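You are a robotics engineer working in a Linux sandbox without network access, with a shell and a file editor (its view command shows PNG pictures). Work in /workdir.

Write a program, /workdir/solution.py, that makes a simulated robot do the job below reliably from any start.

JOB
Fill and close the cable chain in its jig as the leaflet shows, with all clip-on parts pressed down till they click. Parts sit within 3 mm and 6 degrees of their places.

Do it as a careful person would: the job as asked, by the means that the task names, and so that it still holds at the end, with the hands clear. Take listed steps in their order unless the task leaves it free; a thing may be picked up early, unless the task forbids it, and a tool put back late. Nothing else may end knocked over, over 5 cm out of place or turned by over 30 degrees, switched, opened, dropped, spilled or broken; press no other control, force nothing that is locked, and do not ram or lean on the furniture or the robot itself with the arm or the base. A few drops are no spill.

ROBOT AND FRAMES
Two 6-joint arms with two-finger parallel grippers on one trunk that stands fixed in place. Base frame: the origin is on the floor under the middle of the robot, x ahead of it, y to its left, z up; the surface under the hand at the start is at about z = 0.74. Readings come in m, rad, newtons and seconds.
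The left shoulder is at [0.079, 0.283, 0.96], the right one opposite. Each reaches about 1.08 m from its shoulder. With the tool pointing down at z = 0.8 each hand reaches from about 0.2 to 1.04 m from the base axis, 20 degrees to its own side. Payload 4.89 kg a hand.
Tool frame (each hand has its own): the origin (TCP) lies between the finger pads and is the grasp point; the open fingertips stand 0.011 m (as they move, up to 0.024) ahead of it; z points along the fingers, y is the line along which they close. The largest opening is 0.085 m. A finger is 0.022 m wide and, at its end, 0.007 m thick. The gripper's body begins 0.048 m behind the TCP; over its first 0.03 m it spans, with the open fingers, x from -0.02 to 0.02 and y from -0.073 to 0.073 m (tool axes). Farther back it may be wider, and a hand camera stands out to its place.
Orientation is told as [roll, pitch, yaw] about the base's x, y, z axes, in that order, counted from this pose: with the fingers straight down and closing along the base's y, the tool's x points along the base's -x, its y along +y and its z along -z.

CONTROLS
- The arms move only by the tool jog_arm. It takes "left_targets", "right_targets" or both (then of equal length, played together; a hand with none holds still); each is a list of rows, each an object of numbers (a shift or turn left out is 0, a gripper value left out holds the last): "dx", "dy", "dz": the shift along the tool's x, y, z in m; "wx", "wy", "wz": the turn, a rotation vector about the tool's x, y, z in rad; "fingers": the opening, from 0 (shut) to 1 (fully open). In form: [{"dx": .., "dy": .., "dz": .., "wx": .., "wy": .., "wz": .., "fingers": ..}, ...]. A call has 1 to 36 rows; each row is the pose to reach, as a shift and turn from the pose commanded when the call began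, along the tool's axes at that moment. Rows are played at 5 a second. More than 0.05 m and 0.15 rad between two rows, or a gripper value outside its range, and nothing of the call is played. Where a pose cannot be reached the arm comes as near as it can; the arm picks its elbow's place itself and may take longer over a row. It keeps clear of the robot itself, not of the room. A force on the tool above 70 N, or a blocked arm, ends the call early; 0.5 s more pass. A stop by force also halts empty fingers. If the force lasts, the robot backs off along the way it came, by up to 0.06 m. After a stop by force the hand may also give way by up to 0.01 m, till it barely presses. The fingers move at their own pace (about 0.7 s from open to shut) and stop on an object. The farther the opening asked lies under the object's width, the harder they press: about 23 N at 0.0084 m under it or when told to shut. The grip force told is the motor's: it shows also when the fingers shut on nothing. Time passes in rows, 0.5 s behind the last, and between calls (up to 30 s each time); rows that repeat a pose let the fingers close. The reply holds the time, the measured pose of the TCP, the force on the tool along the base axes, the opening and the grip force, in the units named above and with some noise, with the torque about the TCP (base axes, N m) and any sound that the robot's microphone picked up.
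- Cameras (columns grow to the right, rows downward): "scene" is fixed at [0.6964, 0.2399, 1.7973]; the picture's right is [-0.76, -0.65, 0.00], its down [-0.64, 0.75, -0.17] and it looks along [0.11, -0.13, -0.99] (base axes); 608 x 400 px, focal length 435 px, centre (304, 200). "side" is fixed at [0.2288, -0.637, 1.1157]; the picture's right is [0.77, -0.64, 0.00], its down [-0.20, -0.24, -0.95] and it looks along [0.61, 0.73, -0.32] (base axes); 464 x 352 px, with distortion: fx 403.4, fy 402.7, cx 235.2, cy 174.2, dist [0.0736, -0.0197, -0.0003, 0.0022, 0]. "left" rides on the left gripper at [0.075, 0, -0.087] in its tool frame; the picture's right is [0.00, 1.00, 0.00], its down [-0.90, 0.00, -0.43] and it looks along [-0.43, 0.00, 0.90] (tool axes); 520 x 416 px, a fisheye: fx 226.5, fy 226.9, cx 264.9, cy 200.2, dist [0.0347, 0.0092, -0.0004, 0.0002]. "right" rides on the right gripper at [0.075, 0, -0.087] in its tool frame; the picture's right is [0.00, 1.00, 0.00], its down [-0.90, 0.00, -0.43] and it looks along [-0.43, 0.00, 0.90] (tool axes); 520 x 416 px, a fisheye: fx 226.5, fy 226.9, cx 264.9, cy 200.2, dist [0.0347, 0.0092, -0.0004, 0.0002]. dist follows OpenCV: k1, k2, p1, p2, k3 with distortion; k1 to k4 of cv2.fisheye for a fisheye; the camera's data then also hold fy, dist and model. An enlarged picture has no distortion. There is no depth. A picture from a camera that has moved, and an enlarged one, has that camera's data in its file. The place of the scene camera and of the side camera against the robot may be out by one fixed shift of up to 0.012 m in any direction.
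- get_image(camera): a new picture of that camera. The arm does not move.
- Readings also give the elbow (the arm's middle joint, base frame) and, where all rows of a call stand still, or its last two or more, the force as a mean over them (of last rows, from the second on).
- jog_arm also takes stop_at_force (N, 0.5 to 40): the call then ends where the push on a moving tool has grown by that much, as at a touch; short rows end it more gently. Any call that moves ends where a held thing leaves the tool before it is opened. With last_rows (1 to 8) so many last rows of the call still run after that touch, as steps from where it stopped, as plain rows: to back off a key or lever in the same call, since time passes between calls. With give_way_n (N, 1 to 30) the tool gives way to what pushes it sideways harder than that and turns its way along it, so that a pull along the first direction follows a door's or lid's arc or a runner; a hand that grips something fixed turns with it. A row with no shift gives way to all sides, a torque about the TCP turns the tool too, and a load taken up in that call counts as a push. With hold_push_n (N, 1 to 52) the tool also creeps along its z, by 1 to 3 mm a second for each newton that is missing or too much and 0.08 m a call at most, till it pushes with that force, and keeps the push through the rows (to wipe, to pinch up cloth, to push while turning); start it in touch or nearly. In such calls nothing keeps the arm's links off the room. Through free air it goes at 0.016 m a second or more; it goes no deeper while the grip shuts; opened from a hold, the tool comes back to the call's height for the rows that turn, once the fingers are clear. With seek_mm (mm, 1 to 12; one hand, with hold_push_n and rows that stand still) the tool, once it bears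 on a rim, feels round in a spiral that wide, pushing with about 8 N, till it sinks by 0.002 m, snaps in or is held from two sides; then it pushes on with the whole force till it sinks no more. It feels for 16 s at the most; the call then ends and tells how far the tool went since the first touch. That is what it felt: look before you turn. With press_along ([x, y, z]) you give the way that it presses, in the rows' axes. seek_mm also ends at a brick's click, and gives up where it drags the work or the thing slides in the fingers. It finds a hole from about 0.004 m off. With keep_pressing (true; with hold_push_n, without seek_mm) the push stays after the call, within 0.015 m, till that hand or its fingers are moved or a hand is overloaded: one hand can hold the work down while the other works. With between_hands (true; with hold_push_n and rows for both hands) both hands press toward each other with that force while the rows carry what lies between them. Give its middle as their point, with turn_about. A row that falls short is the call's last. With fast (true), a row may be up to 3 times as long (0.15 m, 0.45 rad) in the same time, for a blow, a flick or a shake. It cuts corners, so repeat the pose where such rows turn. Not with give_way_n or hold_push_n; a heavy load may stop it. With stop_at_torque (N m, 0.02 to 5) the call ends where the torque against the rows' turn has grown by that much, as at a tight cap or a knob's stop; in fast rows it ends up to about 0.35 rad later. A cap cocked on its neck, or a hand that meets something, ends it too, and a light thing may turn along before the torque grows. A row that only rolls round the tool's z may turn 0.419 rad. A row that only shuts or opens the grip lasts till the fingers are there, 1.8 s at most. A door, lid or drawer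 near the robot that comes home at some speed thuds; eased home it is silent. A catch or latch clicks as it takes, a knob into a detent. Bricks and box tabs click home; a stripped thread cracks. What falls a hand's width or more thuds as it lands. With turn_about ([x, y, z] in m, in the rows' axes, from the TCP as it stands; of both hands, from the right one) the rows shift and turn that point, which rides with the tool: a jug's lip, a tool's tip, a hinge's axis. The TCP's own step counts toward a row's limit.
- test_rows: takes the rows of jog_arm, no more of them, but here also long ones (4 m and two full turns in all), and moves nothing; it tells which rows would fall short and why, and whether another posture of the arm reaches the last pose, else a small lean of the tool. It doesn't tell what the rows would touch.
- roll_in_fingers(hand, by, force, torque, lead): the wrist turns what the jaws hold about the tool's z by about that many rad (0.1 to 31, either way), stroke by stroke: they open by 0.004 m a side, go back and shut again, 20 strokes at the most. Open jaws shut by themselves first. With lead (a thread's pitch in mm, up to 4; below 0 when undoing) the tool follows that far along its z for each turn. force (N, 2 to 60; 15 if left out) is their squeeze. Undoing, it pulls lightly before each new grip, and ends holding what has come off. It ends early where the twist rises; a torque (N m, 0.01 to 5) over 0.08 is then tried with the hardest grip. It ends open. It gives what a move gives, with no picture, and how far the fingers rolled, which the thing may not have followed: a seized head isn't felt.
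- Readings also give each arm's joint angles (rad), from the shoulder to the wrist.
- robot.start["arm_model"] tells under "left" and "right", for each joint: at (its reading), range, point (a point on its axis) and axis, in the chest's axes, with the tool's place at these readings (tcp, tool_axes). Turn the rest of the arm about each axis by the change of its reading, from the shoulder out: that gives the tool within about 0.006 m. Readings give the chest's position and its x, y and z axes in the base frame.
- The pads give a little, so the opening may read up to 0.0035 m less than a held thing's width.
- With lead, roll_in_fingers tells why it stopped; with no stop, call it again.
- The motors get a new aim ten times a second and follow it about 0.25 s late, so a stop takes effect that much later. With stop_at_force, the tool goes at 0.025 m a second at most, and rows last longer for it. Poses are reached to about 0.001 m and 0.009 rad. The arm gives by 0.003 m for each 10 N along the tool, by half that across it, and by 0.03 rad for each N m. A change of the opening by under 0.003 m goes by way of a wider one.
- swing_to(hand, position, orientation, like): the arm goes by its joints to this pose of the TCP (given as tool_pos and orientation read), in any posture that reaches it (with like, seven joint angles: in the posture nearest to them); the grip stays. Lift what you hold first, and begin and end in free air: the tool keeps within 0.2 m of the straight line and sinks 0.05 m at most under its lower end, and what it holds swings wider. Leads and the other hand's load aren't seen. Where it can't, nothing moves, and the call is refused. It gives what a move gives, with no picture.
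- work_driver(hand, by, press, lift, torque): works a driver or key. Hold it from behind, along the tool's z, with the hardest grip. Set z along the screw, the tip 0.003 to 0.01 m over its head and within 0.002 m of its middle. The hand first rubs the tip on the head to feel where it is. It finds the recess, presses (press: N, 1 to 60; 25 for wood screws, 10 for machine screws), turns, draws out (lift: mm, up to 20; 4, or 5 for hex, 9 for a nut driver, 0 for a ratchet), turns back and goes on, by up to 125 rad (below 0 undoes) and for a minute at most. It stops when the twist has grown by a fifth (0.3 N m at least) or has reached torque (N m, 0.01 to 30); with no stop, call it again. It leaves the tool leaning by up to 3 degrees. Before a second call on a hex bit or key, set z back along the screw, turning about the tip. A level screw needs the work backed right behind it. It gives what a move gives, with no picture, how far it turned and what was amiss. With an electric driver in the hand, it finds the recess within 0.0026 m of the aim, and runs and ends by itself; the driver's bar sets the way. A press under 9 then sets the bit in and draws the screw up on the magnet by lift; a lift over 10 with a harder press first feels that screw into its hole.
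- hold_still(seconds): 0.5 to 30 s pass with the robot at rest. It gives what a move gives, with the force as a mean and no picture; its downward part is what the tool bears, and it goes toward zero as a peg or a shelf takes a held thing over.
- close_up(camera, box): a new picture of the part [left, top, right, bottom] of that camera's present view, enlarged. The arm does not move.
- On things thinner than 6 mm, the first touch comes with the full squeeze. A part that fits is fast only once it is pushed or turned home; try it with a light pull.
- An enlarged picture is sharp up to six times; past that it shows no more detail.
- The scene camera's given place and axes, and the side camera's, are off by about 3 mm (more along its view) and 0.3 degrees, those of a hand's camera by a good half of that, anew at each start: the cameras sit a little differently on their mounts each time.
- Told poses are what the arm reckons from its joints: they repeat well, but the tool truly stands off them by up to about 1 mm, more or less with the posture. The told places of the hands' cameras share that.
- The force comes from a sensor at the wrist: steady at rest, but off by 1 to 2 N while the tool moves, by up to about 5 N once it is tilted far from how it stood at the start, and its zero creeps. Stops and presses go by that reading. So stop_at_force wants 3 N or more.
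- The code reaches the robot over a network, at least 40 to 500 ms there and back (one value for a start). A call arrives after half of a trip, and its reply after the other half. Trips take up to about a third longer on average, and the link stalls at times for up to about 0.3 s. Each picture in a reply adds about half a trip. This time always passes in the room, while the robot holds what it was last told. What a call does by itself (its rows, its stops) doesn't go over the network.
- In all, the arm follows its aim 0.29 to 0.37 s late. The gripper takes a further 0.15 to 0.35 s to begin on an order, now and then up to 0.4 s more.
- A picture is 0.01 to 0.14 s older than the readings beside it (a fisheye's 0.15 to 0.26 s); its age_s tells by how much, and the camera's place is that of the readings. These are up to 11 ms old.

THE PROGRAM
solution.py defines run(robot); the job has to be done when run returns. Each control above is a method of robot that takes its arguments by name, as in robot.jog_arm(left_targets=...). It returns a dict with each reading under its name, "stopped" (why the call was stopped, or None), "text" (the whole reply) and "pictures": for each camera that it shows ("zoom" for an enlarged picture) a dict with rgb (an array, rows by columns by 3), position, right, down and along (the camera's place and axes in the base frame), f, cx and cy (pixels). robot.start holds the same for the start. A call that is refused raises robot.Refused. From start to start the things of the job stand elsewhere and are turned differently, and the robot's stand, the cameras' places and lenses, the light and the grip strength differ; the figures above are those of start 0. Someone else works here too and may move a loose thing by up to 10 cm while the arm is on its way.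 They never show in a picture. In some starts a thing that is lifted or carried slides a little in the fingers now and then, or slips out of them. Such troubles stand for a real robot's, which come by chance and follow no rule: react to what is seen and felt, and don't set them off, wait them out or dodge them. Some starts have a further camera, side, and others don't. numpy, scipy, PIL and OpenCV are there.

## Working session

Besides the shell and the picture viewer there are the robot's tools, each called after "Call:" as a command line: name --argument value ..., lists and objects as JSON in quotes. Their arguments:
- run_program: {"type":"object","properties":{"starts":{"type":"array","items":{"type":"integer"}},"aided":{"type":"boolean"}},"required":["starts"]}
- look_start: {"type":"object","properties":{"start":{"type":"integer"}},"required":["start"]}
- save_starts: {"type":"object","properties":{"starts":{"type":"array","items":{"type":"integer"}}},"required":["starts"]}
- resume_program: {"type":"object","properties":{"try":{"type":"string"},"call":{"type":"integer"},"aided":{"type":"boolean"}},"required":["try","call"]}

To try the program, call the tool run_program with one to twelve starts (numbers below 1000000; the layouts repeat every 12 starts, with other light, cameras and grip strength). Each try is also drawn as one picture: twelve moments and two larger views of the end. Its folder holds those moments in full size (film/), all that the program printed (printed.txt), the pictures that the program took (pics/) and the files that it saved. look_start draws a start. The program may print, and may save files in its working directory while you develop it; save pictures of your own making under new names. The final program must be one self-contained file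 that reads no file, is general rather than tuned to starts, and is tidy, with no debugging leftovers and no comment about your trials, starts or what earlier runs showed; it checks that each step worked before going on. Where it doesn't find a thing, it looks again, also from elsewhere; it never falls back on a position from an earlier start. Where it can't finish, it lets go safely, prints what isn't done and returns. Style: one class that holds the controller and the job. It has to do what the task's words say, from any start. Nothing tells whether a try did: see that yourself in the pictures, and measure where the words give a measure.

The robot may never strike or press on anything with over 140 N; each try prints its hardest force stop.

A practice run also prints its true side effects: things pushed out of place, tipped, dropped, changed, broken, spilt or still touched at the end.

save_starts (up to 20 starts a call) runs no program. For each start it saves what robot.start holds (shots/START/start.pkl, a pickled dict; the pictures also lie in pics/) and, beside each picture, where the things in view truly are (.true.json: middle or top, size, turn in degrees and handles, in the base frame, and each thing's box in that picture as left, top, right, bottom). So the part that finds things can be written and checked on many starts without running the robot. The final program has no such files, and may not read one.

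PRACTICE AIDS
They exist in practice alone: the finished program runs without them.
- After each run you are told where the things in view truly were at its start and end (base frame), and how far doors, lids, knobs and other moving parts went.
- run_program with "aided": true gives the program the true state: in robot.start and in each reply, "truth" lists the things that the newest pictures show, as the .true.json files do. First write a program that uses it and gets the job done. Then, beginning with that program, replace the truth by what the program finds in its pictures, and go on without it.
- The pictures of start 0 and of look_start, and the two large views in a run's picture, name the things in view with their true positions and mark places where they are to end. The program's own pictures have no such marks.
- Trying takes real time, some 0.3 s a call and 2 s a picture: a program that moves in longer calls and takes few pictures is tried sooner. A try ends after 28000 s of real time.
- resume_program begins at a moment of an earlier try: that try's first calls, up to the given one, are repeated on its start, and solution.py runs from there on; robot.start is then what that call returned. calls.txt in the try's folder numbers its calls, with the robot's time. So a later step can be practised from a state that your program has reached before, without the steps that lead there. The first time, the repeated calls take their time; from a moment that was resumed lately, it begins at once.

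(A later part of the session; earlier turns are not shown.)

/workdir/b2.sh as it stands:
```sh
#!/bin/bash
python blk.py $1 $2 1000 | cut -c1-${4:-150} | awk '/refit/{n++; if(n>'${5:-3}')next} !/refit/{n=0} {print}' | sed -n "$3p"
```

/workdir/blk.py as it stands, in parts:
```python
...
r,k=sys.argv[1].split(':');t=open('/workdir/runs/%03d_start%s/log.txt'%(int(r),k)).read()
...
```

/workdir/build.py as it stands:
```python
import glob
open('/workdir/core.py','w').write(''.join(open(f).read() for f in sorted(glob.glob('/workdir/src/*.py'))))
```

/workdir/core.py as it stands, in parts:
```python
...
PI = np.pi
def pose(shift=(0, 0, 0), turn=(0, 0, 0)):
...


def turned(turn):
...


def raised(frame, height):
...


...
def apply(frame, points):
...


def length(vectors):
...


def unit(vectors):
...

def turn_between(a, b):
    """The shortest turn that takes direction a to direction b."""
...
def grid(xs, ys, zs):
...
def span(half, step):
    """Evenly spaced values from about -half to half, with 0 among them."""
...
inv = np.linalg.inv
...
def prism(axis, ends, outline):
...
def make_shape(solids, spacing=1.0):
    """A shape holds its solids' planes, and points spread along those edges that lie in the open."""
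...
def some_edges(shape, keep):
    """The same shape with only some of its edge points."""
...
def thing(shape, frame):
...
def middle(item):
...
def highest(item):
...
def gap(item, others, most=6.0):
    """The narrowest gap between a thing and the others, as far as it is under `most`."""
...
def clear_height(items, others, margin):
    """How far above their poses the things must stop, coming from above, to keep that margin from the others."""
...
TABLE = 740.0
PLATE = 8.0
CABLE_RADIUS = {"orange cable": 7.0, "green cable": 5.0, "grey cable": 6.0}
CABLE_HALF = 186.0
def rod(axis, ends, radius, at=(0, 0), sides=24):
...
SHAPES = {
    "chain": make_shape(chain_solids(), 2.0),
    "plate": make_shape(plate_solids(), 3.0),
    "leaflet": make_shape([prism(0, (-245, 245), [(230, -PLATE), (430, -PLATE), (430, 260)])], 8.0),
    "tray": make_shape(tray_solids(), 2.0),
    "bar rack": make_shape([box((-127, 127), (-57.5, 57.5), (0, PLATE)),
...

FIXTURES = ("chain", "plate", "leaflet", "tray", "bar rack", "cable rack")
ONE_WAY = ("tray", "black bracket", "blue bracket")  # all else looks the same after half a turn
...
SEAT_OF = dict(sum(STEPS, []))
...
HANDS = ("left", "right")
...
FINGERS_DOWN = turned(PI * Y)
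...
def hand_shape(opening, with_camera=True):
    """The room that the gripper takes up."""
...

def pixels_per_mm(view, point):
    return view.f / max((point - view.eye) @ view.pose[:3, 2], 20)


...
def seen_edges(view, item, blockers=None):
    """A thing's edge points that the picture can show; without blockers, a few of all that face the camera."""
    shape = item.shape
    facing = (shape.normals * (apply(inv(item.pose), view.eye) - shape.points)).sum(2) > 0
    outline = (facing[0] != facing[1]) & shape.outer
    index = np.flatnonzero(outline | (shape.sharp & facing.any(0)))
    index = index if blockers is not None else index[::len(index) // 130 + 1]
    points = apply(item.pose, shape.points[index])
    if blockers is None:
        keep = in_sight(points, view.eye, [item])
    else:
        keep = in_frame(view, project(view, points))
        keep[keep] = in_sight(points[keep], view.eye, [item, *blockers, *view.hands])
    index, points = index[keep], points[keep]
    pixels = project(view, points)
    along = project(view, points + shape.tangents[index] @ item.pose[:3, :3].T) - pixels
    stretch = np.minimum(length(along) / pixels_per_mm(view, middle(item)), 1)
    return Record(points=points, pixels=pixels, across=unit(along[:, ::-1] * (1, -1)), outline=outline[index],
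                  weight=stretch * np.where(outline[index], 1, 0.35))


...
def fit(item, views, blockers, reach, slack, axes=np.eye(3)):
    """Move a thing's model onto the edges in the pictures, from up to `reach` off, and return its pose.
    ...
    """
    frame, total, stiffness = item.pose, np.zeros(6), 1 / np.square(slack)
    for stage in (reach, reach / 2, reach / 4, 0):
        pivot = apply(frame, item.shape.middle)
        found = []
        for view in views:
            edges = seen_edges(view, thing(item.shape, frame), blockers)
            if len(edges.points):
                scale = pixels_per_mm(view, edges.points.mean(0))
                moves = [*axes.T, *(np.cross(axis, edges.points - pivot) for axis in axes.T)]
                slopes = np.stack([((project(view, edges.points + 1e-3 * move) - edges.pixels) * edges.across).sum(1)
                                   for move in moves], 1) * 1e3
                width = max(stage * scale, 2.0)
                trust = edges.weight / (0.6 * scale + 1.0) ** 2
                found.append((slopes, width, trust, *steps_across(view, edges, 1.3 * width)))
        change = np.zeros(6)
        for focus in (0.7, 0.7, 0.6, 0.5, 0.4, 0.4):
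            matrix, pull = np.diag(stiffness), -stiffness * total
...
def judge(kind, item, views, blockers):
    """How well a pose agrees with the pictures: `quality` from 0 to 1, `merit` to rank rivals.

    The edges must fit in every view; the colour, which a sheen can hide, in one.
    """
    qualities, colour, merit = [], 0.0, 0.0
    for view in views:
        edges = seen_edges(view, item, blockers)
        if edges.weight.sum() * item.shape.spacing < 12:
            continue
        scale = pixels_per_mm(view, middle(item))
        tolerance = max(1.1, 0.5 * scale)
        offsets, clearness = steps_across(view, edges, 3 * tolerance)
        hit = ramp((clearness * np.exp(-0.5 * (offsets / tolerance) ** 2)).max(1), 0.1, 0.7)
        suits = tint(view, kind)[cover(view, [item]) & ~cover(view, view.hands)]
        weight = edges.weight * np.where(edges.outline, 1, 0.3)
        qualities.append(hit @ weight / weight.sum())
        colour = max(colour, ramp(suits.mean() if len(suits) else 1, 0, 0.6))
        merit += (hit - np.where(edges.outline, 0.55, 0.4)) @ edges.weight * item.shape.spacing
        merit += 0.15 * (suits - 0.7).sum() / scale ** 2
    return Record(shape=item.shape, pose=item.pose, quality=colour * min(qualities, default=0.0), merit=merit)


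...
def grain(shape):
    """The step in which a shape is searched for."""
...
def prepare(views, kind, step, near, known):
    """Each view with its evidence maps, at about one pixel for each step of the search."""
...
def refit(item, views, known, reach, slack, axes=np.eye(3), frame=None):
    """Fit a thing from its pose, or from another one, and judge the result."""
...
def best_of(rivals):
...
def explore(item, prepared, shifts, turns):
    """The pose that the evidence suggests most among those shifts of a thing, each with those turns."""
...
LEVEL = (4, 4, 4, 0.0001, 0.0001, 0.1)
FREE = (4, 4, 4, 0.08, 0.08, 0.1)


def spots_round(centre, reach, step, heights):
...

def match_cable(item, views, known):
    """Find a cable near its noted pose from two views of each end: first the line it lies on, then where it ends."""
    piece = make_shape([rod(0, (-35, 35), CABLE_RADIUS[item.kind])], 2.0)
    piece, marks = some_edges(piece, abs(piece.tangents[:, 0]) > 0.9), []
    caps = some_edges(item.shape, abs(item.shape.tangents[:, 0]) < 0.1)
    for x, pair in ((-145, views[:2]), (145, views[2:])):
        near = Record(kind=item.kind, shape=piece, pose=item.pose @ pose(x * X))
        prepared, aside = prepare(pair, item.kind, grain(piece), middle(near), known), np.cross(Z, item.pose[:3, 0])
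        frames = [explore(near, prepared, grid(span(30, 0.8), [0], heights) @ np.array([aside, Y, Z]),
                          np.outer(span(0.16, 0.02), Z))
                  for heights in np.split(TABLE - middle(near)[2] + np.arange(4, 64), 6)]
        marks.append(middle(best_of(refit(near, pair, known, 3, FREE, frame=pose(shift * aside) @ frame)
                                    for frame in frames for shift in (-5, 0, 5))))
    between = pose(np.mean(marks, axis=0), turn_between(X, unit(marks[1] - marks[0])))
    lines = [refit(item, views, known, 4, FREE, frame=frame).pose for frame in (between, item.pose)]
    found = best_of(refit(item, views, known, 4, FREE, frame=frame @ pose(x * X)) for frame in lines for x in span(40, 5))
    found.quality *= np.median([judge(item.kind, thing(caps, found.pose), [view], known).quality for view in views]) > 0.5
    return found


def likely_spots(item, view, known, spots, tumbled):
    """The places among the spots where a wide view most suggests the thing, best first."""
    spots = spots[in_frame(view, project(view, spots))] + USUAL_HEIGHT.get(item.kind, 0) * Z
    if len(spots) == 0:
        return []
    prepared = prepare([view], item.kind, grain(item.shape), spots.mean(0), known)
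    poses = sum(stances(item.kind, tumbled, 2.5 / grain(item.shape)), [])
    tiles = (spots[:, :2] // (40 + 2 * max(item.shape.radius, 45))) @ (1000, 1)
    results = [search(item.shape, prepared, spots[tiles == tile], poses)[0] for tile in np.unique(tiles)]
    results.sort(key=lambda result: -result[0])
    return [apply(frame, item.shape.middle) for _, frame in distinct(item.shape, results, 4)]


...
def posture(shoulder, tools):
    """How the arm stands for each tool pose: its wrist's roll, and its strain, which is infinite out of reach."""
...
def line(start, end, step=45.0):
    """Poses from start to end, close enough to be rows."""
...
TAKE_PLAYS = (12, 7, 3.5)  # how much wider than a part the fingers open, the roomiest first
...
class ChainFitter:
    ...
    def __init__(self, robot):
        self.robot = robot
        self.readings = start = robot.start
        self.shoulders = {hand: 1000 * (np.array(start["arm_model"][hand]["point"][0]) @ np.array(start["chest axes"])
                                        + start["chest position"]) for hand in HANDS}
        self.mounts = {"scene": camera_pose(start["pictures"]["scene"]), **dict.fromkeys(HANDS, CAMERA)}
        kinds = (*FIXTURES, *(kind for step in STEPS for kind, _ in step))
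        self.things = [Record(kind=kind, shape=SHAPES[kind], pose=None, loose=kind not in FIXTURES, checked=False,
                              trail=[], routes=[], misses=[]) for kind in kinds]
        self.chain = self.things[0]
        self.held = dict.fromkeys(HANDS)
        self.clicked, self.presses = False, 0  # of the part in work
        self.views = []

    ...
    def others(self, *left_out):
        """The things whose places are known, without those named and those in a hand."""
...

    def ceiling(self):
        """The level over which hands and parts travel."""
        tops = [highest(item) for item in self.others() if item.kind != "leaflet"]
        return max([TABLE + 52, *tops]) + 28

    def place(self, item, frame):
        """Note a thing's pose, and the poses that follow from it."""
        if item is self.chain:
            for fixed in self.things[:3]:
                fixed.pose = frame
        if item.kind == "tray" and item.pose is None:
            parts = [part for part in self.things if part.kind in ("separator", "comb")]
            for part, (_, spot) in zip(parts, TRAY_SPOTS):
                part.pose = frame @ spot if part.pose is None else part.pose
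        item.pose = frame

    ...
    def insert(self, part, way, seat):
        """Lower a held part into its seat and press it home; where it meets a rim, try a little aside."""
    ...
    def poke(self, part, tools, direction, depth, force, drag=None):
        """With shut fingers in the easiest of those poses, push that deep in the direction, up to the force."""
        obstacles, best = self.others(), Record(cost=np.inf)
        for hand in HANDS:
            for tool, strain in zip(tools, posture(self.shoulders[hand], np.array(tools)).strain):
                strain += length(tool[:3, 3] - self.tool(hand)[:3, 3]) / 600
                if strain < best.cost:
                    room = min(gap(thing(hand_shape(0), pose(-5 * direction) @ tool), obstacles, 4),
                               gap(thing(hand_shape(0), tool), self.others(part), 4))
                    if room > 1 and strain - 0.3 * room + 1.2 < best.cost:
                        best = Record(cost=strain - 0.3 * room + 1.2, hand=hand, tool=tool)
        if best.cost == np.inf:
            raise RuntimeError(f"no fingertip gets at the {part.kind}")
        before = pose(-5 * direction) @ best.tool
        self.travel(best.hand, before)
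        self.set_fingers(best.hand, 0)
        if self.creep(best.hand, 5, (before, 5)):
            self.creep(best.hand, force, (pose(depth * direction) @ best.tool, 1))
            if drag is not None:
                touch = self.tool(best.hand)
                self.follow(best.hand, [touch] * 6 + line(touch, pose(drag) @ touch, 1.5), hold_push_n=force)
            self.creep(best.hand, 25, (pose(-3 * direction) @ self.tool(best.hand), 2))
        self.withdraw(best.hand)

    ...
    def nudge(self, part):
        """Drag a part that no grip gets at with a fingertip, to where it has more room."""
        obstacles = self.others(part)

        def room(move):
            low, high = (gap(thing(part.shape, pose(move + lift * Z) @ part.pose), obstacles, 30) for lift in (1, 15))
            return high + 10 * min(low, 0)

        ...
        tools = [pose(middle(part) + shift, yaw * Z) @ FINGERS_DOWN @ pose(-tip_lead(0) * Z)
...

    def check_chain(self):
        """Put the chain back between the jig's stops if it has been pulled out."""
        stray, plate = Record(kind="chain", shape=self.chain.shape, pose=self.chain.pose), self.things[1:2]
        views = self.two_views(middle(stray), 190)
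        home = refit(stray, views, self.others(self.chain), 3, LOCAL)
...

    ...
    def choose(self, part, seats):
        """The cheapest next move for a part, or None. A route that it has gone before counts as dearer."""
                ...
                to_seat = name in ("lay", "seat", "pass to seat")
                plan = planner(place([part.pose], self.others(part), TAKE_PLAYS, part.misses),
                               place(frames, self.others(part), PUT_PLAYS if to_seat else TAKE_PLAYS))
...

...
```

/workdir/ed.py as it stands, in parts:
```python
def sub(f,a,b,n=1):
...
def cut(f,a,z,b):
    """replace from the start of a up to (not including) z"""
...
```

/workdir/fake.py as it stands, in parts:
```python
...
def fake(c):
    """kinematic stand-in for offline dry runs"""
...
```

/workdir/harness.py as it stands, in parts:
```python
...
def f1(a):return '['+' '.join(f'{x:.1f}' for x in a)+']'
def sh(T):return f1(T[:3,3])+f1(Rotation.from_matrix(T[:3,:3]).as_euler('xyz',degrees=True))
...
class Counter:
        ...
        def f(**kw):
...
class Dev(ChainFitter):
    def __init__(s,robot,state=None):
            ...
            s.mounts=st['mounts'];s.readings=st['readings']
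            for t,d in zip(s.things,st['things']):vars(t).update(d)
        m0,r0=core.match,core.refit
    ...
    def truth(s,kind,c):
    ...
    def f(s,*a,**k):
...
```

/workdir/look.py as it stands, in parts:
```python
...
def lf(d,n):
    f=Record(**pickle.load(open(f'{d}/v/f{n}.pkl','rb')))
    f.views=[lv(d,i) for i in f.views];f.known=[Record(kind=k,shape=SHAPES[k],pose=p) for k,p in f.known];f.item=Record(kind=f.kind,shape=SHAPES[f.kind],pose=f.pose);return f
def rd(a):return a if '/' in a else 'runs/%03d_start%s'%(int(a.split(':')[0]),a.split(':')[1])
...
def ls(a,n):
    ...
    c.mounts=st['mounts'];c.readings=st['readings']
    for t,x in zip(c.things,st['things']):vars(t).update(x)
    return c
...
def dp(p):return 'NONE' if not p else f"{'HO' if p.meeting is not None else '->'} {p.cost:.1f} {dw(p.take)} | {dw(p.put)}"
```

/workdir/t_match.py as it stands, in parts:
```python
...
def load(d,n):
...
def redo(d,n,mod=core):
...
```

View /workdir/pics/a.png

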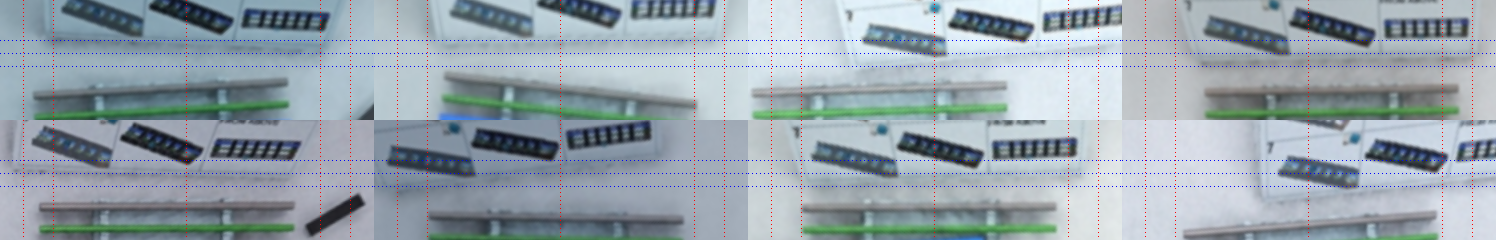

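```bash
cd /workdir && cat > e1.py <<'E'
from ed import *
sub('b','''    "leaflet": make_shape([prism(0, (-245, 245), [(230, -PLATE), (430, -PLATE), (430, 260)])], 8.0),
''','''    "leaflet": make_shape([prism(0, (-245, 245), [(-6, -PLATE), (195, -PLATE), (195, 260)])], 8.0),
''')
sub('b','"plate", "leaflet", "tray"','"plate", "tray"')
sub('f','''        tops = [highest(item) for item in self.others() if item.kind != "leaflet"]
        return max([TABLE + 52, *tops]) + 28
''','''        return max([TABLE + 52, *map(highest, self.others())]) + 28
''')
sub('f','''    def ceiling(self):''','''    def obstacles(self, part):
        """What a hand must keep clear of at a part. The leaflet leans back behind the cables, and behind any part."""
        foot = max(236, *apply(inv(self.chain.pose) @ part.pose, part.shape.corners) @ (0, 1, -0.75) + 3)
        return [*self.others(part), thing(SHAPES["leaflet"], self.chain.pose @ pose(foot * Y))]

    def ceiling(self):''')
sub('f','''        self.chain = self.things[0]
''','''        self.chain, self.plate = self.things[:2]
''')
sub('f','''            for fixed in self.things[:3]:
                fixed.pose = frame
''','''            self.plate.pose = frame
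''')
sub('f','''        stray, plate = Record(kind="chain", shape=self.chain.shape, pose=self.chain.pose), self.things[1:2]
''','''        stray, plate = Record(kind="chain", shape=self.chain.shape, pose=self.chain.pose), [self.plate]
''')
sub('f','''        obstacles, best = self.others(), Record(cost=np.inf)''','''        obstacles, best = self.obstacles(part), Record(cost=np.inf)''')
sub('f','''pose(-5 * direction) @ tool), obstacles, 4),
                               gap(thing(hand_shape(0), tool), self.others(part), 4))''','''pose(-5 * direction) @ tool), [part, *obstacles], 4),
                               gap(thing(hand_shape(0), tool), obstacles, 4))''')
sub('f','place([part.pose], self.others(part), TAKE_PLAYS','place([part.pose], self.obstacles(part), TAKE_PLAYS')
cut('f','''        obstacles = self.others(part)

        def room(move)''','''    def check_chain''','''        obstacles, fingers, tools = self.obstacles(part), hand_shape(0), []

        def room(move):
            low, high = (gap(thing(part.shape, pose(move + lift * Z) @ part.pose), obstacles, 30) for lift in (1, 15))
            return high + 10 * min(low, 0)

        drag = max((apply(turned(yaw * Z), reach * X) for yaw in np.arange(24) * PI / 12 for reach in (8, 16)), key=room)
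        shifts = [-4 * unit(drag)] if part.kind in CABLE_RADIUS else grid(span(6, 6), span(6, 6), [0])
        for shift, lean, yaw in product(shifts, (0, -0.4, -0.8), np.arange(8) * PI / 4):
            tool = turned(lean * Y) @ turned(yaw * Z) @ FINGERS_DOWN
            points = apply(tool, fingers.points)
            tool[:3, 3] = middle(part) + shift - points[points[:, 2] < points[:, 2].min() + 0.5].mean(0)
            tools.append(raised(tool, clear_height([thing(fingers, tool)], [part], 0.01)))
        self.poke(part, tools, -Z, 5, 4, drag)

''')
sub('f','''line(touch, pose(drag) @ touch, 1.5), hold_push_n=force)''','''line(touch, pose(drag) @ touch, 1.5), hold_push_n=force,
                            press_along=(direction @ touch[:3, :3]).tolist())''')
sub('harness.py',"zip(s.things,st['things'])","zip(s.things,[x for x in st['things'] if x['kind']!='leaflet'])")
sub('look.py',"zip(c.things,st['things'])","zip(c.things,[x for x in st['things'] if x['kind']!='leaflet'])")
sub('look.py',"for k,p in f.known]","for k,p in f.known if k!='leaflet']")
E
python e1.py && python build.py && python t_match.py 21:38 341 21:41 359 | cut -d'|' -f2; ./b2.sh 21:41 12 '1,300' 140 0 | grep -A12 "ended at" | tail -12; python - <<'E'
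import sys;sys.path.insert(0,'/workdir')
from fake import *
c=fake(ls('21:38',626));p=[t for t in c.things if t.kind=='grey cable'][0];p.pose=pose((1114,145,746),np.radians(91)*Z)
print(dp(c.choose(p,[SEAT_OF[p.kind]])));t=time.time();c.nudge(p);print(time.time()-t)
for x in (1105,1098,1090):
    p.pose=pose((x,145,746),np.radians(91)*Z);r=c.choose(p,[SEAT_OF[p.kind]]);print(x,r and r.route,dp(r))
E
```

```text
 new q0.00 m413 [1110 106.3 760.0][-0.3 -2.8 92.7] ? bur 0.00
 new q0.00 m515 [968.9 128.4 783.9][-31.3 -6.4 156.0] [-0.1 0.4 0.9] bur 0.00
advance grey cable  c1202
match#428 grey cable q0.46 m387 [839.6 82.3 779.2][-5.4 7.2 -87.8] 4s ERR [1.6 2.3 -8.8] yaw 93.0 tilt 162
match#429 grey cable q0.00 m-117 [862.2 86.7 762.1][2.4 -3.7 -99.7] 3s ERR [24.2 6.7 -25.9] yaw 93.0 tilt 162
survey  True  c1230 t2638 real3214 cpu687 MB454
match#430 grey cable q0.35 m-88 [938.7 85.6 762.0][0 0 146.9] 0s ERR?
match#431 grey cable q0.48 m137 [593.5 226.5 762.0][0 0 89.7] 0s ERR?
match#432 grey cable q0.48 m136 [594.4 399.0 762.0][0 0 89.7] 0s ERR?
match#433 grey cable q0.48 m-83 [592.7 7.3 762.0][0 0 89.8] 0s ERR?
match#434 grey cable q0.29 m-348 [806.2 455.1 762.0][0 0 3.8] 0s ERR?
match#435 grey cable q0.09 m-270 [1118.9 189.1 762.0][0.0 0 88.5] 0s ERR?
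match#436 grey cable q0.44 m-215 [598.9 542.0 762.0][0 0 89.8] 0s ERR?
match#437 grey cable q0.28 m-120 [1123.5 22.0 762.0][0 0 92.1] 0s ERR?
NONETraceback (most recent call last):
  File "<stdin>", line 4, in <module>
  File "/workdir/core.py", line 1552, in nudge
    self.poke(part, tools, -Z, 5, 4, drag)
    ~~~~~~~~~^^^^^^^^^^^^^^^^^^^^^^^^^^^^^
  File "/workdir/core.py", line 1508, in poke
    raise RuntimeError(f"no fingertip gets at the {part.kind}")
RuntimeError: no fingertip gets at the grey cable
```

```bash
cd /workdir && python look.py 21:38 341a 21:41 359a 428a
```

```text
(no output)
```

View /workdir/pics/a.png

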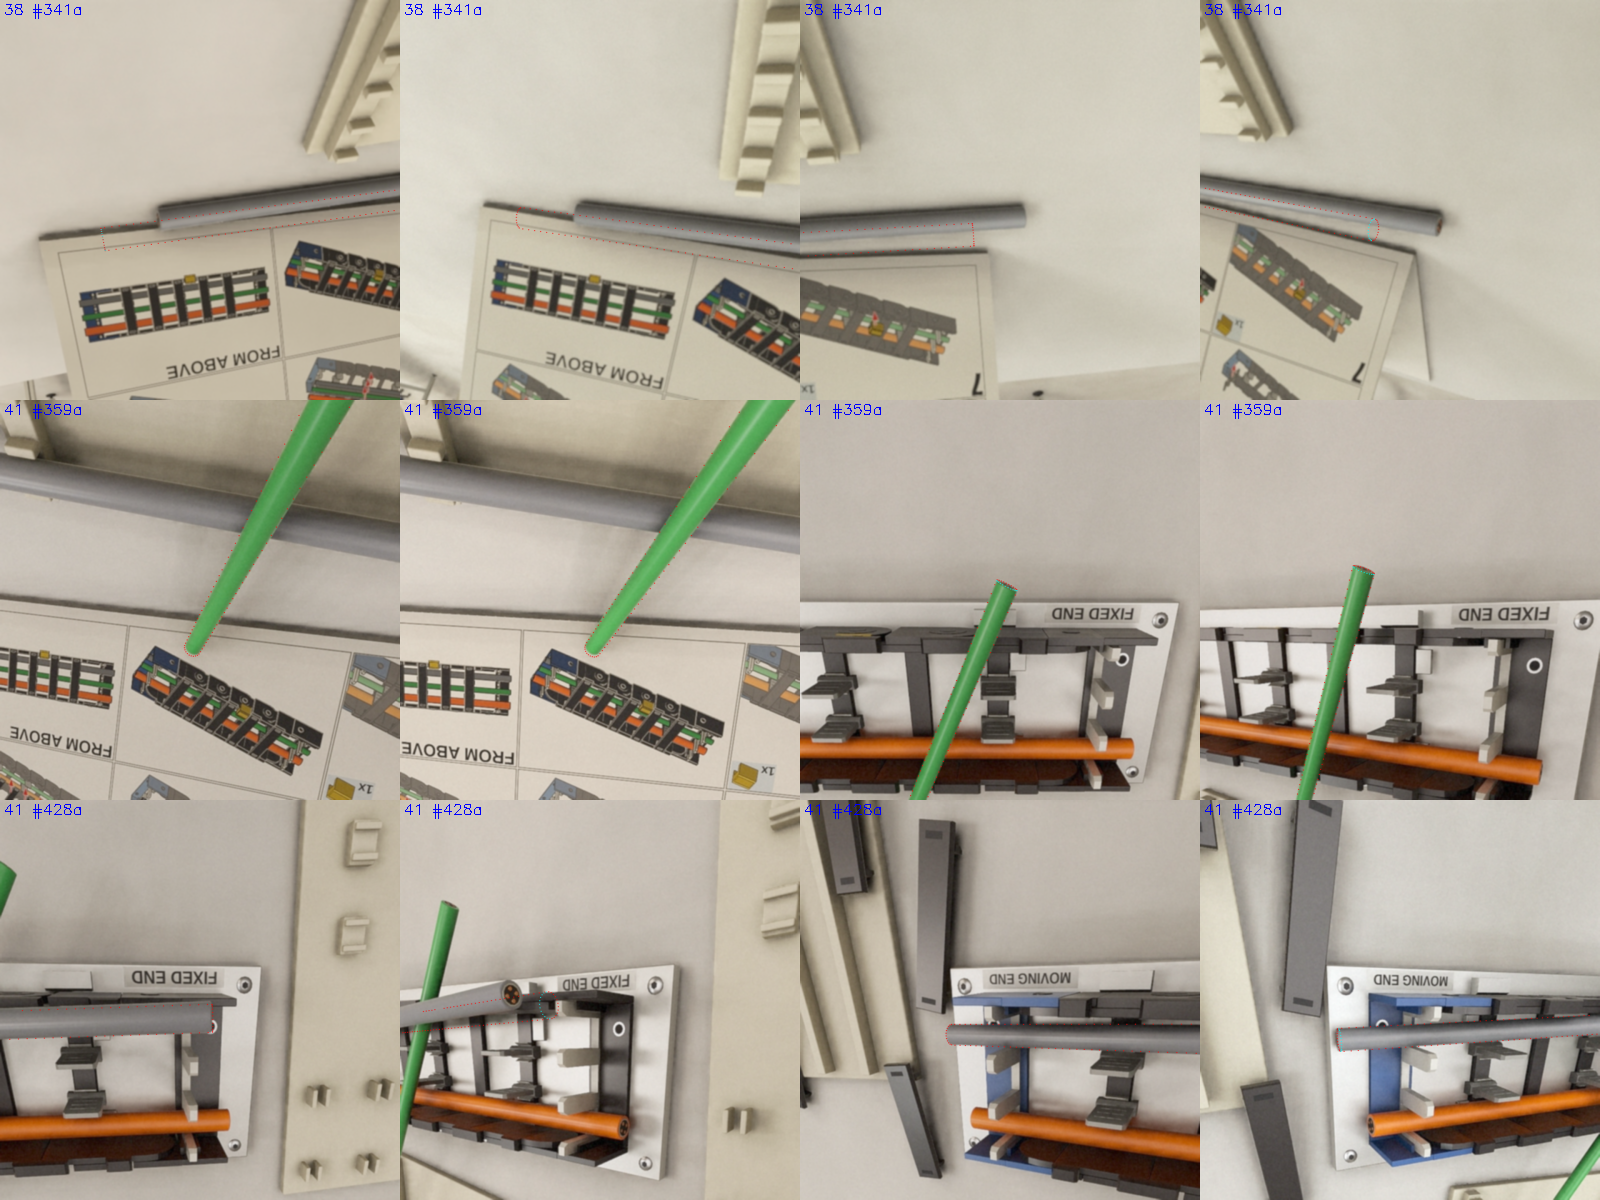

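```bash
cd /workdir && cat > e1.py <<'E'
from ed import *
cut('c','def match_cable(','def likely_spots','''def cable_end(kind, frame, views, known):
    """A point on the cable's axis, from two views of the end that lies near the frame, whose x points outward."""
    stub = make_shape([rod(0, (-70, 0), CABLE_RADIUS[kind])], 4.0)
    flanks, cap = some_edges(stub, abs(stub.tangents[:, 0]) > 0.9), some_edges(stub, stub.points[:, 0] > -0.1)
    end = Record(kind=kind, shape=some_edges(stub, stub.points[:, 0] > -69.9), pose=frame)
    prepared, aside, rivals = prepare(views, kind, grain(stub), middle(end), known), np.cross(Z, frame[:3, 0]), []
    for heights in np.split(TABLE - middle(end)[2] + np.arange(4, 84), 10):
        shifts = grid(span(30, 0.8), [0], heights) @ np.array([aside, Y, Z])
        rough = explore(thing(flanks, frame), prepared, shifts, np.outer(span(0.16, 0.02), Z))
        for shift in (-5, 0, 5):
            along = fit(thing(flanks, pose(shift * aside) @ rough), views, known, 3, FREE)
            for reach in (40, 6):
                along = explore(thing(cap, along), prepared, np.outer(span(reach, 0.6), along[:3, 0]), [0 * X])
            rivals.append(refit(end, views, known, 3, FREE, frame=along))
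    return middle(best_of(rivals))


def match_cable(item, views, known):
    """Find a cable near its noted pose from two views of each end: first the line it lies on, then where it ends."""
    marks = [cable_end(item.kind, item.pose @ turned(yaw * Z) @ pose(CABLE_HALF * X), pair, known)
             for yaw, pair in ((PI, views[:2]), (0, views[2:]))]
    between = pose(np.mean(marks, axis=0), turn_between(X, unit(marks[1] - marks[0])))
    lines = [fit(thing(item.shape, frame), views, known, 4, FREE) for frame in (between, item.pose)]
    found = best_of(refit(item, views, known, 4, FREE, frame=frame @ pose(x * X)) for frame in lines for x in span(40, 5))
    caps = Record(kind=item.kind, shape=some_edges(item.shape, abs(item.shape.tangents[:, 0]) < 0.1), pose=found.pose)
    found.quality *= np.median([refit(caps, [view], known, 1, SHIFTED).quality for view in views]) > 0.55
    return found


''')
sub('c','''FREE = (4, 4, 4, 0.08, 0.08, 0.1)
''','''FREE = (4, 4, 4, 0.08, 0.08, 0.1)
SHIFTED = (1, 1, 1, 0.0001, 0.0001, 0.0001)
''')
E
python e1.py && python build.py && cat > t_cab2.py <<'E'
from t_match import *
L=[]
for d in sorted(glob.glob('runs/01[49]_*')+glob.glob('runs/02[1-9]_*')):
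    seen=[]
    for n in sorted(int(p.split('/f')[-1][:-4]) for p in glob.glob(d+'/v/f*.pkl')):
        f=pickle.load(open(f'{d}/v/f{n}.pkl','rb'))
        if f['what']=='match' and 'centre' not in f['args']:
            p=f['args']['frame'][:3,3]
            if not any(k==f['kind'] and length(p-q)<3 for k,q in seen) and (f['kind']=='grey cable' or f['quality']<.75 or n%3==0):L.append((d,n))
            seen.append((f['kind'],p))
for d,n in L[int(sys.argv[1])::2]:
    t=time.process_time();f,r,_=redo(d,n)
    e=[length(p[:3,3]-1000*np.array(f.truth[0]['centre'])) if f.truth else -1 for p in (f.pose,r.pose)]
    print(d[6:8]+':'+d[14:],n,f.kind[:5],f'old e{e[0]:.1f} q{f.quality:.2f} new e{e[1]:.1f} q{r.quality:.2f} {time.process_time()-t:.0f}s','ok' if 0<=e[1]<2 and r.quality>.66 else 'rej' if (e[1]>10 or e[1]<0) and r.quality<.45 and f.quality<.5 else 'LOOK',flush=True)
E
(python t_cab2.py 0 > /tmp/c0.txt & python t_cab2.py 1 > /tmp/c1.txt; wait); cat /tmp/c[01].txt | awk '{print $NF}' | sort | uniq -c; grep -h "LOOK\|^21:38 341\|^21:41 \(359\|428\)" /tmp/c[01].txt | sort
```

```text
     14 LOOK
     57 ok
     26 rej
14:1 375 grey  old e11.2 q0.41 new e9.4 q0.41 4s LOOK
14:1 385 grey  old e5.8 q0.00 new e5.0 q0.46 4s LOOK
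14:1 448 grey  old e4.7 q0.43 new e7.8 q0.39 4s LOOK
14:10 279 green old e2.0 q0.93 new e2.0 q0.93 4s LOOK
19:12 348 green old e5.1 q0.76 new e5.1 q0.76 4s LOOK
19:12 368 grey  old e1.3 q0.73 new e2.2 q0.70 4s LOOK
19:14 313 grey  old e1.3 q0.27 new e1.4 q0.27 3s LOOK
21:28 276 green old e3.0 q0.85 new e3.0 q0.84 3s LOOK
21:28 294 grey  old e0.6 q0.62 new e0.6 q0.63 4s LOOK
21:30 291 grey  old e1.4 q0.71 new e2.8 q0.66 3s LOOK
21:30 296 grey  old e2.6 q0.69 new e2.6 q0.71 4s LOOK
21:38 341 grey  old e36.8 q0.00 new e41.4 q0.00 3s rej
21:38 345 grey  old e66.2 q0.00 new e2.0 q0.87 3s LOOK
21:38 385 grey  old e63.6 q0.00 new e69.8 q0.46 3s LOOK
21:41 359 green old e1.3 q0.00 new e0.9 q0.00 4s LOOK
21:41 428 grey  old e9.2 q0.46 new e10.6 q0.41 4s rej
```

```bash
cd /workdir && cat > t.py <<'E'
from t_match import *
f=load(rd('21:41'),359);it=f.item
caps = Record(kind=it.kind, shape=some_edges(it.shape, abs(it.shape.tangents[:, 0]) < 0.1), pose=it.pose)
print([(round(judge(it.kind,it,[v],f.known).quality,2),round(refit(caps,[v],f.known,1,SHIFTED).quality,2),round(seen_edges(v,caps,f.known).weight.sum()*4)) for v in f.views])
b0=core.best_of
def b(r):
    r=list(r)
    if len(r)==30:
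        for x in sorted(r,key=lambda x:-x.merit)[:30:4]:print('  ',sh(x.pose),f'{x.quality:.2f} {x.merit:.0f}')
        print()
    return b0(r)
core.best_of=b
print(redo(rd('21:38'),341)[2])
print([f1(v.eye) for v in load(rd('21:38'),341).views])
E
python t.py; python look.py 19:12 348a 21:28 294a 21:30 291a
```

```text
[(np.float64(1.0), 0.0, 10), (np.float64(1.0), 0.0, 11), (np.float64(0.98), np.float64(0.92), 54), (np.float64(0.95), np.float64(0.97), 55)]
   [1128.9 -38.2 744.6][-0.0 1.0 -88.3] 0.78 180
   [1109.7 -42.2 758.2][0.0 2.0 -89.4] 0.72 145
   [1111.1 -72.1 797.8][-0.7 0.5 -91.6] 0.80 83
   [1129.0 -37.7 741.5][0.0 4.5 -96.1] 0.50 66
   [1113.8 -40.1 760.1][0.0 0.2 -93.7] 0.46 52
   [1091.7 -35.8 819.3][1.5 -0.6 -93.9] 0.53 24
   [1092.0 -81.7 776.8][-0.0 -1.0 -92.3] 0.47 8
   [1101.0 -46.4 804.5][-0.9 0.3 -89.5] 0.55 -16

   [1108.6 328.5 749.5][-0.3 1.2 89.6] 0.92 212
   [1099.1 335.4 757.7][-0.1 -2.1 91.9] 0.61 111
   [1072.2 299.6 808.7][0.9 -0.8 88.5] 0.51 86
   [1072.0 317.4 793.6][0.1 -1.5 89.1] 0.52 71
   [1093.0 324.9 756.2][0.1 1.6 97.9] 0.50 55
   [1076.9 297.4 792.8][-0.1 0.5 93.1] 0.44 39
   [1081.7 292.9 817.3][-0.1 1.8 84.2] 0.25 15
   [1095.8 335.0 754.4][0.3 -2.1 88.7] 0.38 -35

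021_start38 #341 grey cable old q0.00 [1110.1 111.0 759.7][-0.8 -1.3 91.3] [-3.9 -34.0 13.7] | new q0.00 m413 [1110.0 106.3 760.0][-0.3 -2.8 92.7] ? bur 0.00
['[926.0 -83.1 898.4]', '[926.8 41.6 902.1]', '[942.6 280.5 934.9]', '[949.4 408.0 915.5]']
```

View /workdir/pics/a.png

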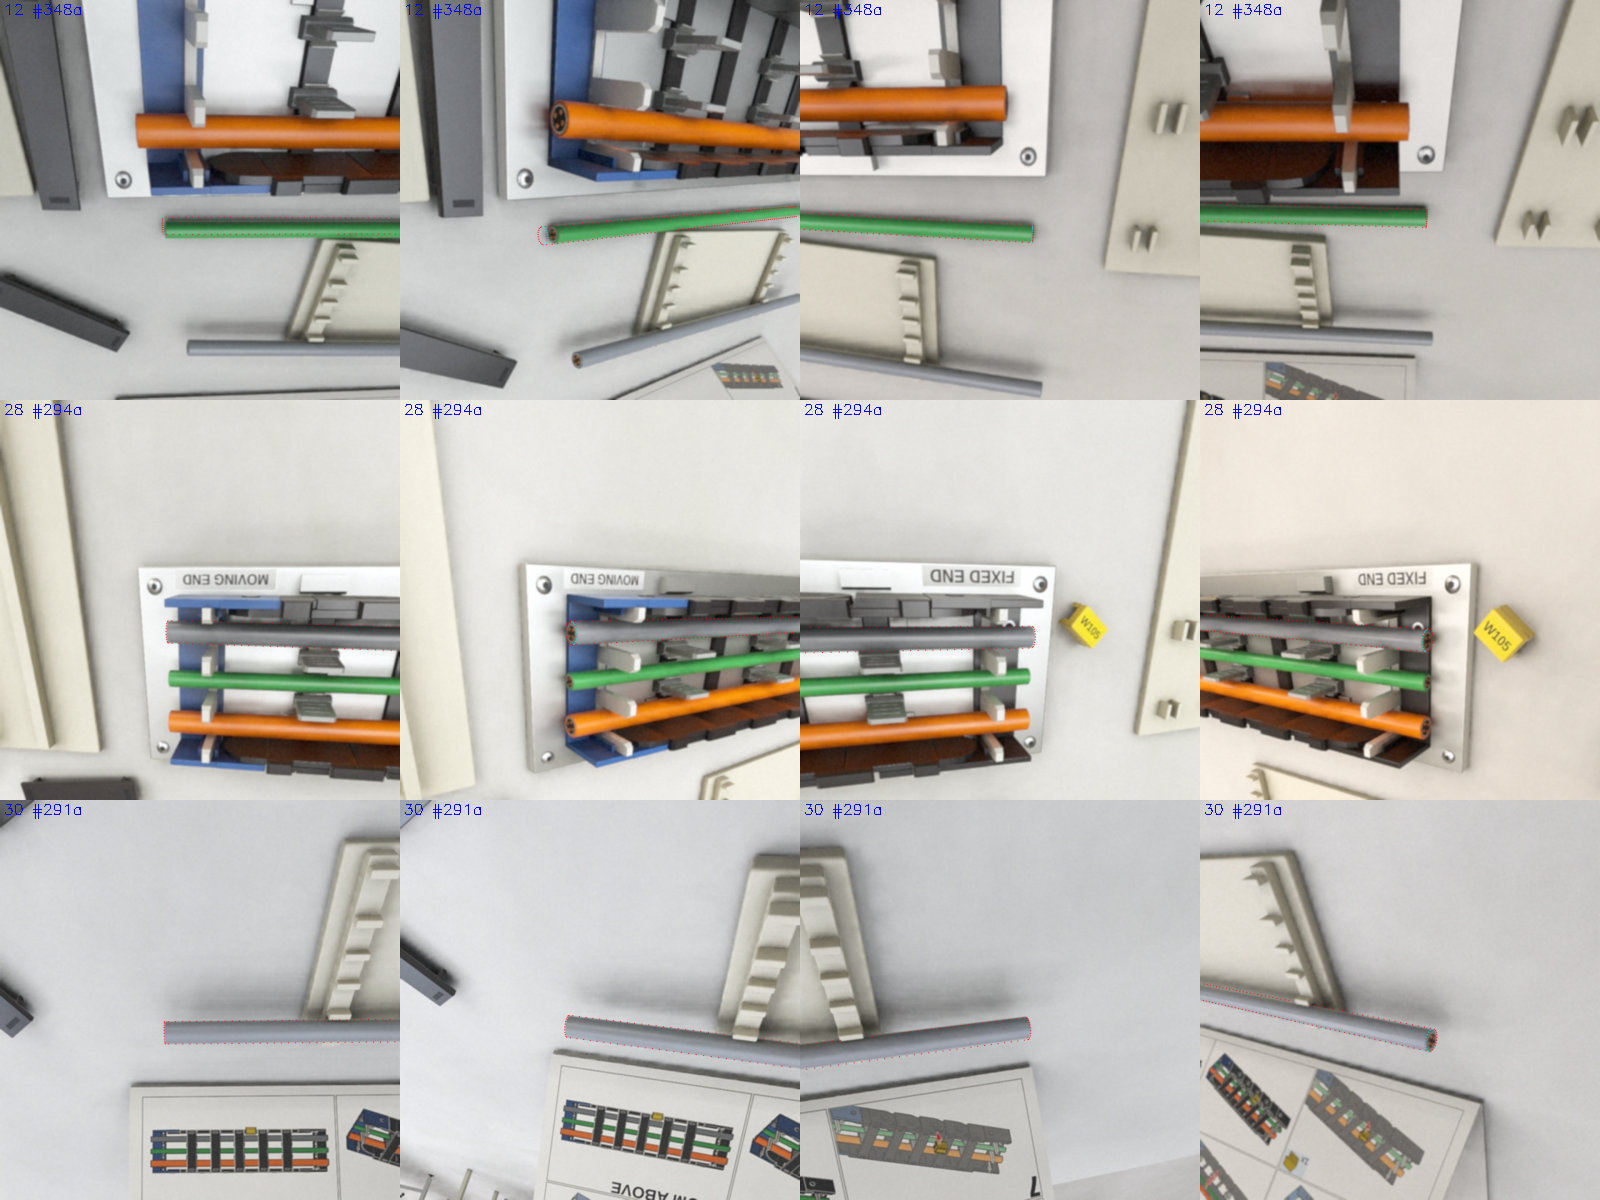

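```bash
cd /workdir && cat > e1.py <<'E'
from ed import *
sub('c','''def pixels_per_mm(view, point):
    return view.f / max((point - view.eye) @ view.pose[:3, 2], 20)''','''def pixels_per_mm(view, points):
    return view.f / np.maximum((points - view.eye) @ view.pose[:3, 2], 20)''')
sub('c','length(along) / pixels_per_mm(view, middle(item))','length(along) / pixels_per_mm(view, points)')
sub('c','''        scale = pixels_per_mm(view, middle(item))
        tolerance''','''        scale = pixels_per_mm(view, edges.points.mean(0))
        tolerance''')
E
python e1.py && python build.py && (python t_cab2.py 0 > /tmp/c0.txt & python t_cab2.py 1 > /tmp/c1.txt; wait); cat /tmp/c[01].txt | awk '{print $NF}' | sort | uniq -c; grep -h "LOOK\|^21:38 341\|^21:41 \(359\|428\)" /tmp/c[01].txt | sort;  python - <<'E'
import sys;sys.path.insert(0,'/workdir')
from fake import *
c=fake(ls('21:38',626));p=[t for t in c.things if t.kind=='grey cable'][0];p.pose=pose((1114,145,746),np.radians(91)*Z)
def poke(part,tools,d,depth,force,drag):
    print(drag)
    for t in tools[8:]:print(sh(t@FINGERS_DOWN),[float(posture(c.shoulders[h],t).strain.round(1)) for h in HANDS],round(gap(thing(hand_shape(0),t),c.obstacles(p)),1),round(gap(thing(hand_shape(0),raised(t,5)),[p]),1))
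c.poke=poke;c.nudge(p)
for x in (1105,1098,1090,1080):
    p.pose=pose((x,145,746),np.radians(91)*Z);r=c.choose(p,[SEAT_OF[p.kind]]);print(x,r and r.route,dp(r))
E
```

```text
     15 LOOK
     59 ok
     23 rej
14:1 375 grey  old e11.2 q0.41 new e9.5 q0.38 4s LOOK
14:1 385 grey  old e5.8 q0.00 new e5.8 q0.00 4s LOOK
14:1 390 grey  old e10.8 q0.46 new e11.4 q0.46 4s LOOK
14:1 448 grey  old e4.7 q0.43 new e6.3 q0.40 4s LOOK
14:1 453 grey  old e5.7 q0.00 new e5.9 q0.00 4s LOOK
14:10 279 green old e2.0 q0.93 new e2.0 q0.93 5s LOOK
14:10 292 grey  old e0.5 q0.74 new e0.6 q0.52 5s LOOK
19:12 348 green old e5.1 q0.76 new e5.0 q0.76 4s LOOK
19:14 313 grey  old e1.3 q0.27 new e1.4 q0.30 4s LOOK
19:17 334 grey  old e1.1 q0.66 new e1.1 q0.63 5s LOOK
21:28 276 green old e3.0 q0.85 new e2.9 q0.84 4s LOOK
21:28 294 grey  old e0.6 q0.62 new e0.7 q0.62 4s LOOK
21:30 291 grey  old e1.4 q0.71 new e2.3 q0.60 4s LOOK
21:30 296 grey  old e2.6 q0.69 new e2.6 q0.69 4s LOOK
21:38 341 grey  old e36.8 q0.00 new e41.5 q0.00 3s rej
21:41 359 green old e1.3 q0.00 new e0.8 q0.94 4s ok
21:41 428 grey  old e9.2 q0.46 new e9.1 q0.57 4s LOOK
[-13.86   8.     0.  ]
[1118.0 143.0 778.2][0.0 -22.9 0.0] [inf, inf] 0.7 4.0
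[1119.7 145.2 777.9][-16.6 -16.0 47.4] [inf, inf] -1.6 3.2
[1115.5 143.0 777.1][-22.9 -0.0 90.0] [inf, inf] 3.6 4.0
[1119.7 140.8 777.9][-16.6 16.0 132.6] [inf, inf] -1.6 3.2
[1118.0 143.0 778.2][0.0 22.9 180.0] [inf, inf] 0.7 4.0
[1119.7 145.2 777.9][16.6 16.0 -132.6] [inf, inf] -1.6 3.2
[1115.5 143.0 777.1][22.9 0.0 -90.0] [inf, inf] 3.6 4.0
[1119.7 140.8 777.9][16.6 -16.0 -47.4] [inf, inf] -1.6 3.2
[1108.0 143.0 775.6][0.0 -45.8 0.0] [inf, inf] 6.0 3.6
[1109.5 145.1 777.6][-36.1 -30.5 55.1] [inf, inf] 6.0 4.1
[1105.9 143.0 774.4][-45.8 -0.0 90.0] [inf, inf] 6.0 4.3
[1109.5 140.9 777.6][-36.1 30.5 124.9] [inf, inf] 6.0 4.1
[1108.0 143.0 775.6][0.0 45.8 180.0] [inf, inf] 6.0 3.6
[1109.5 145.1 777.6][36.1 30.5 -124.9] [inf, inf] 6.0 4.1
[1105.9 143.0 774.4][45.8 0.0 -90.0] [inf, inf] 6.0 4.3
[1109.5 140.9 777.6][36.1 -30.5 -55.1] [inf, inf] 6.0 4.1
1105 None NONE
1098 None NONE
1090 None NONE
1080 None NONE
```

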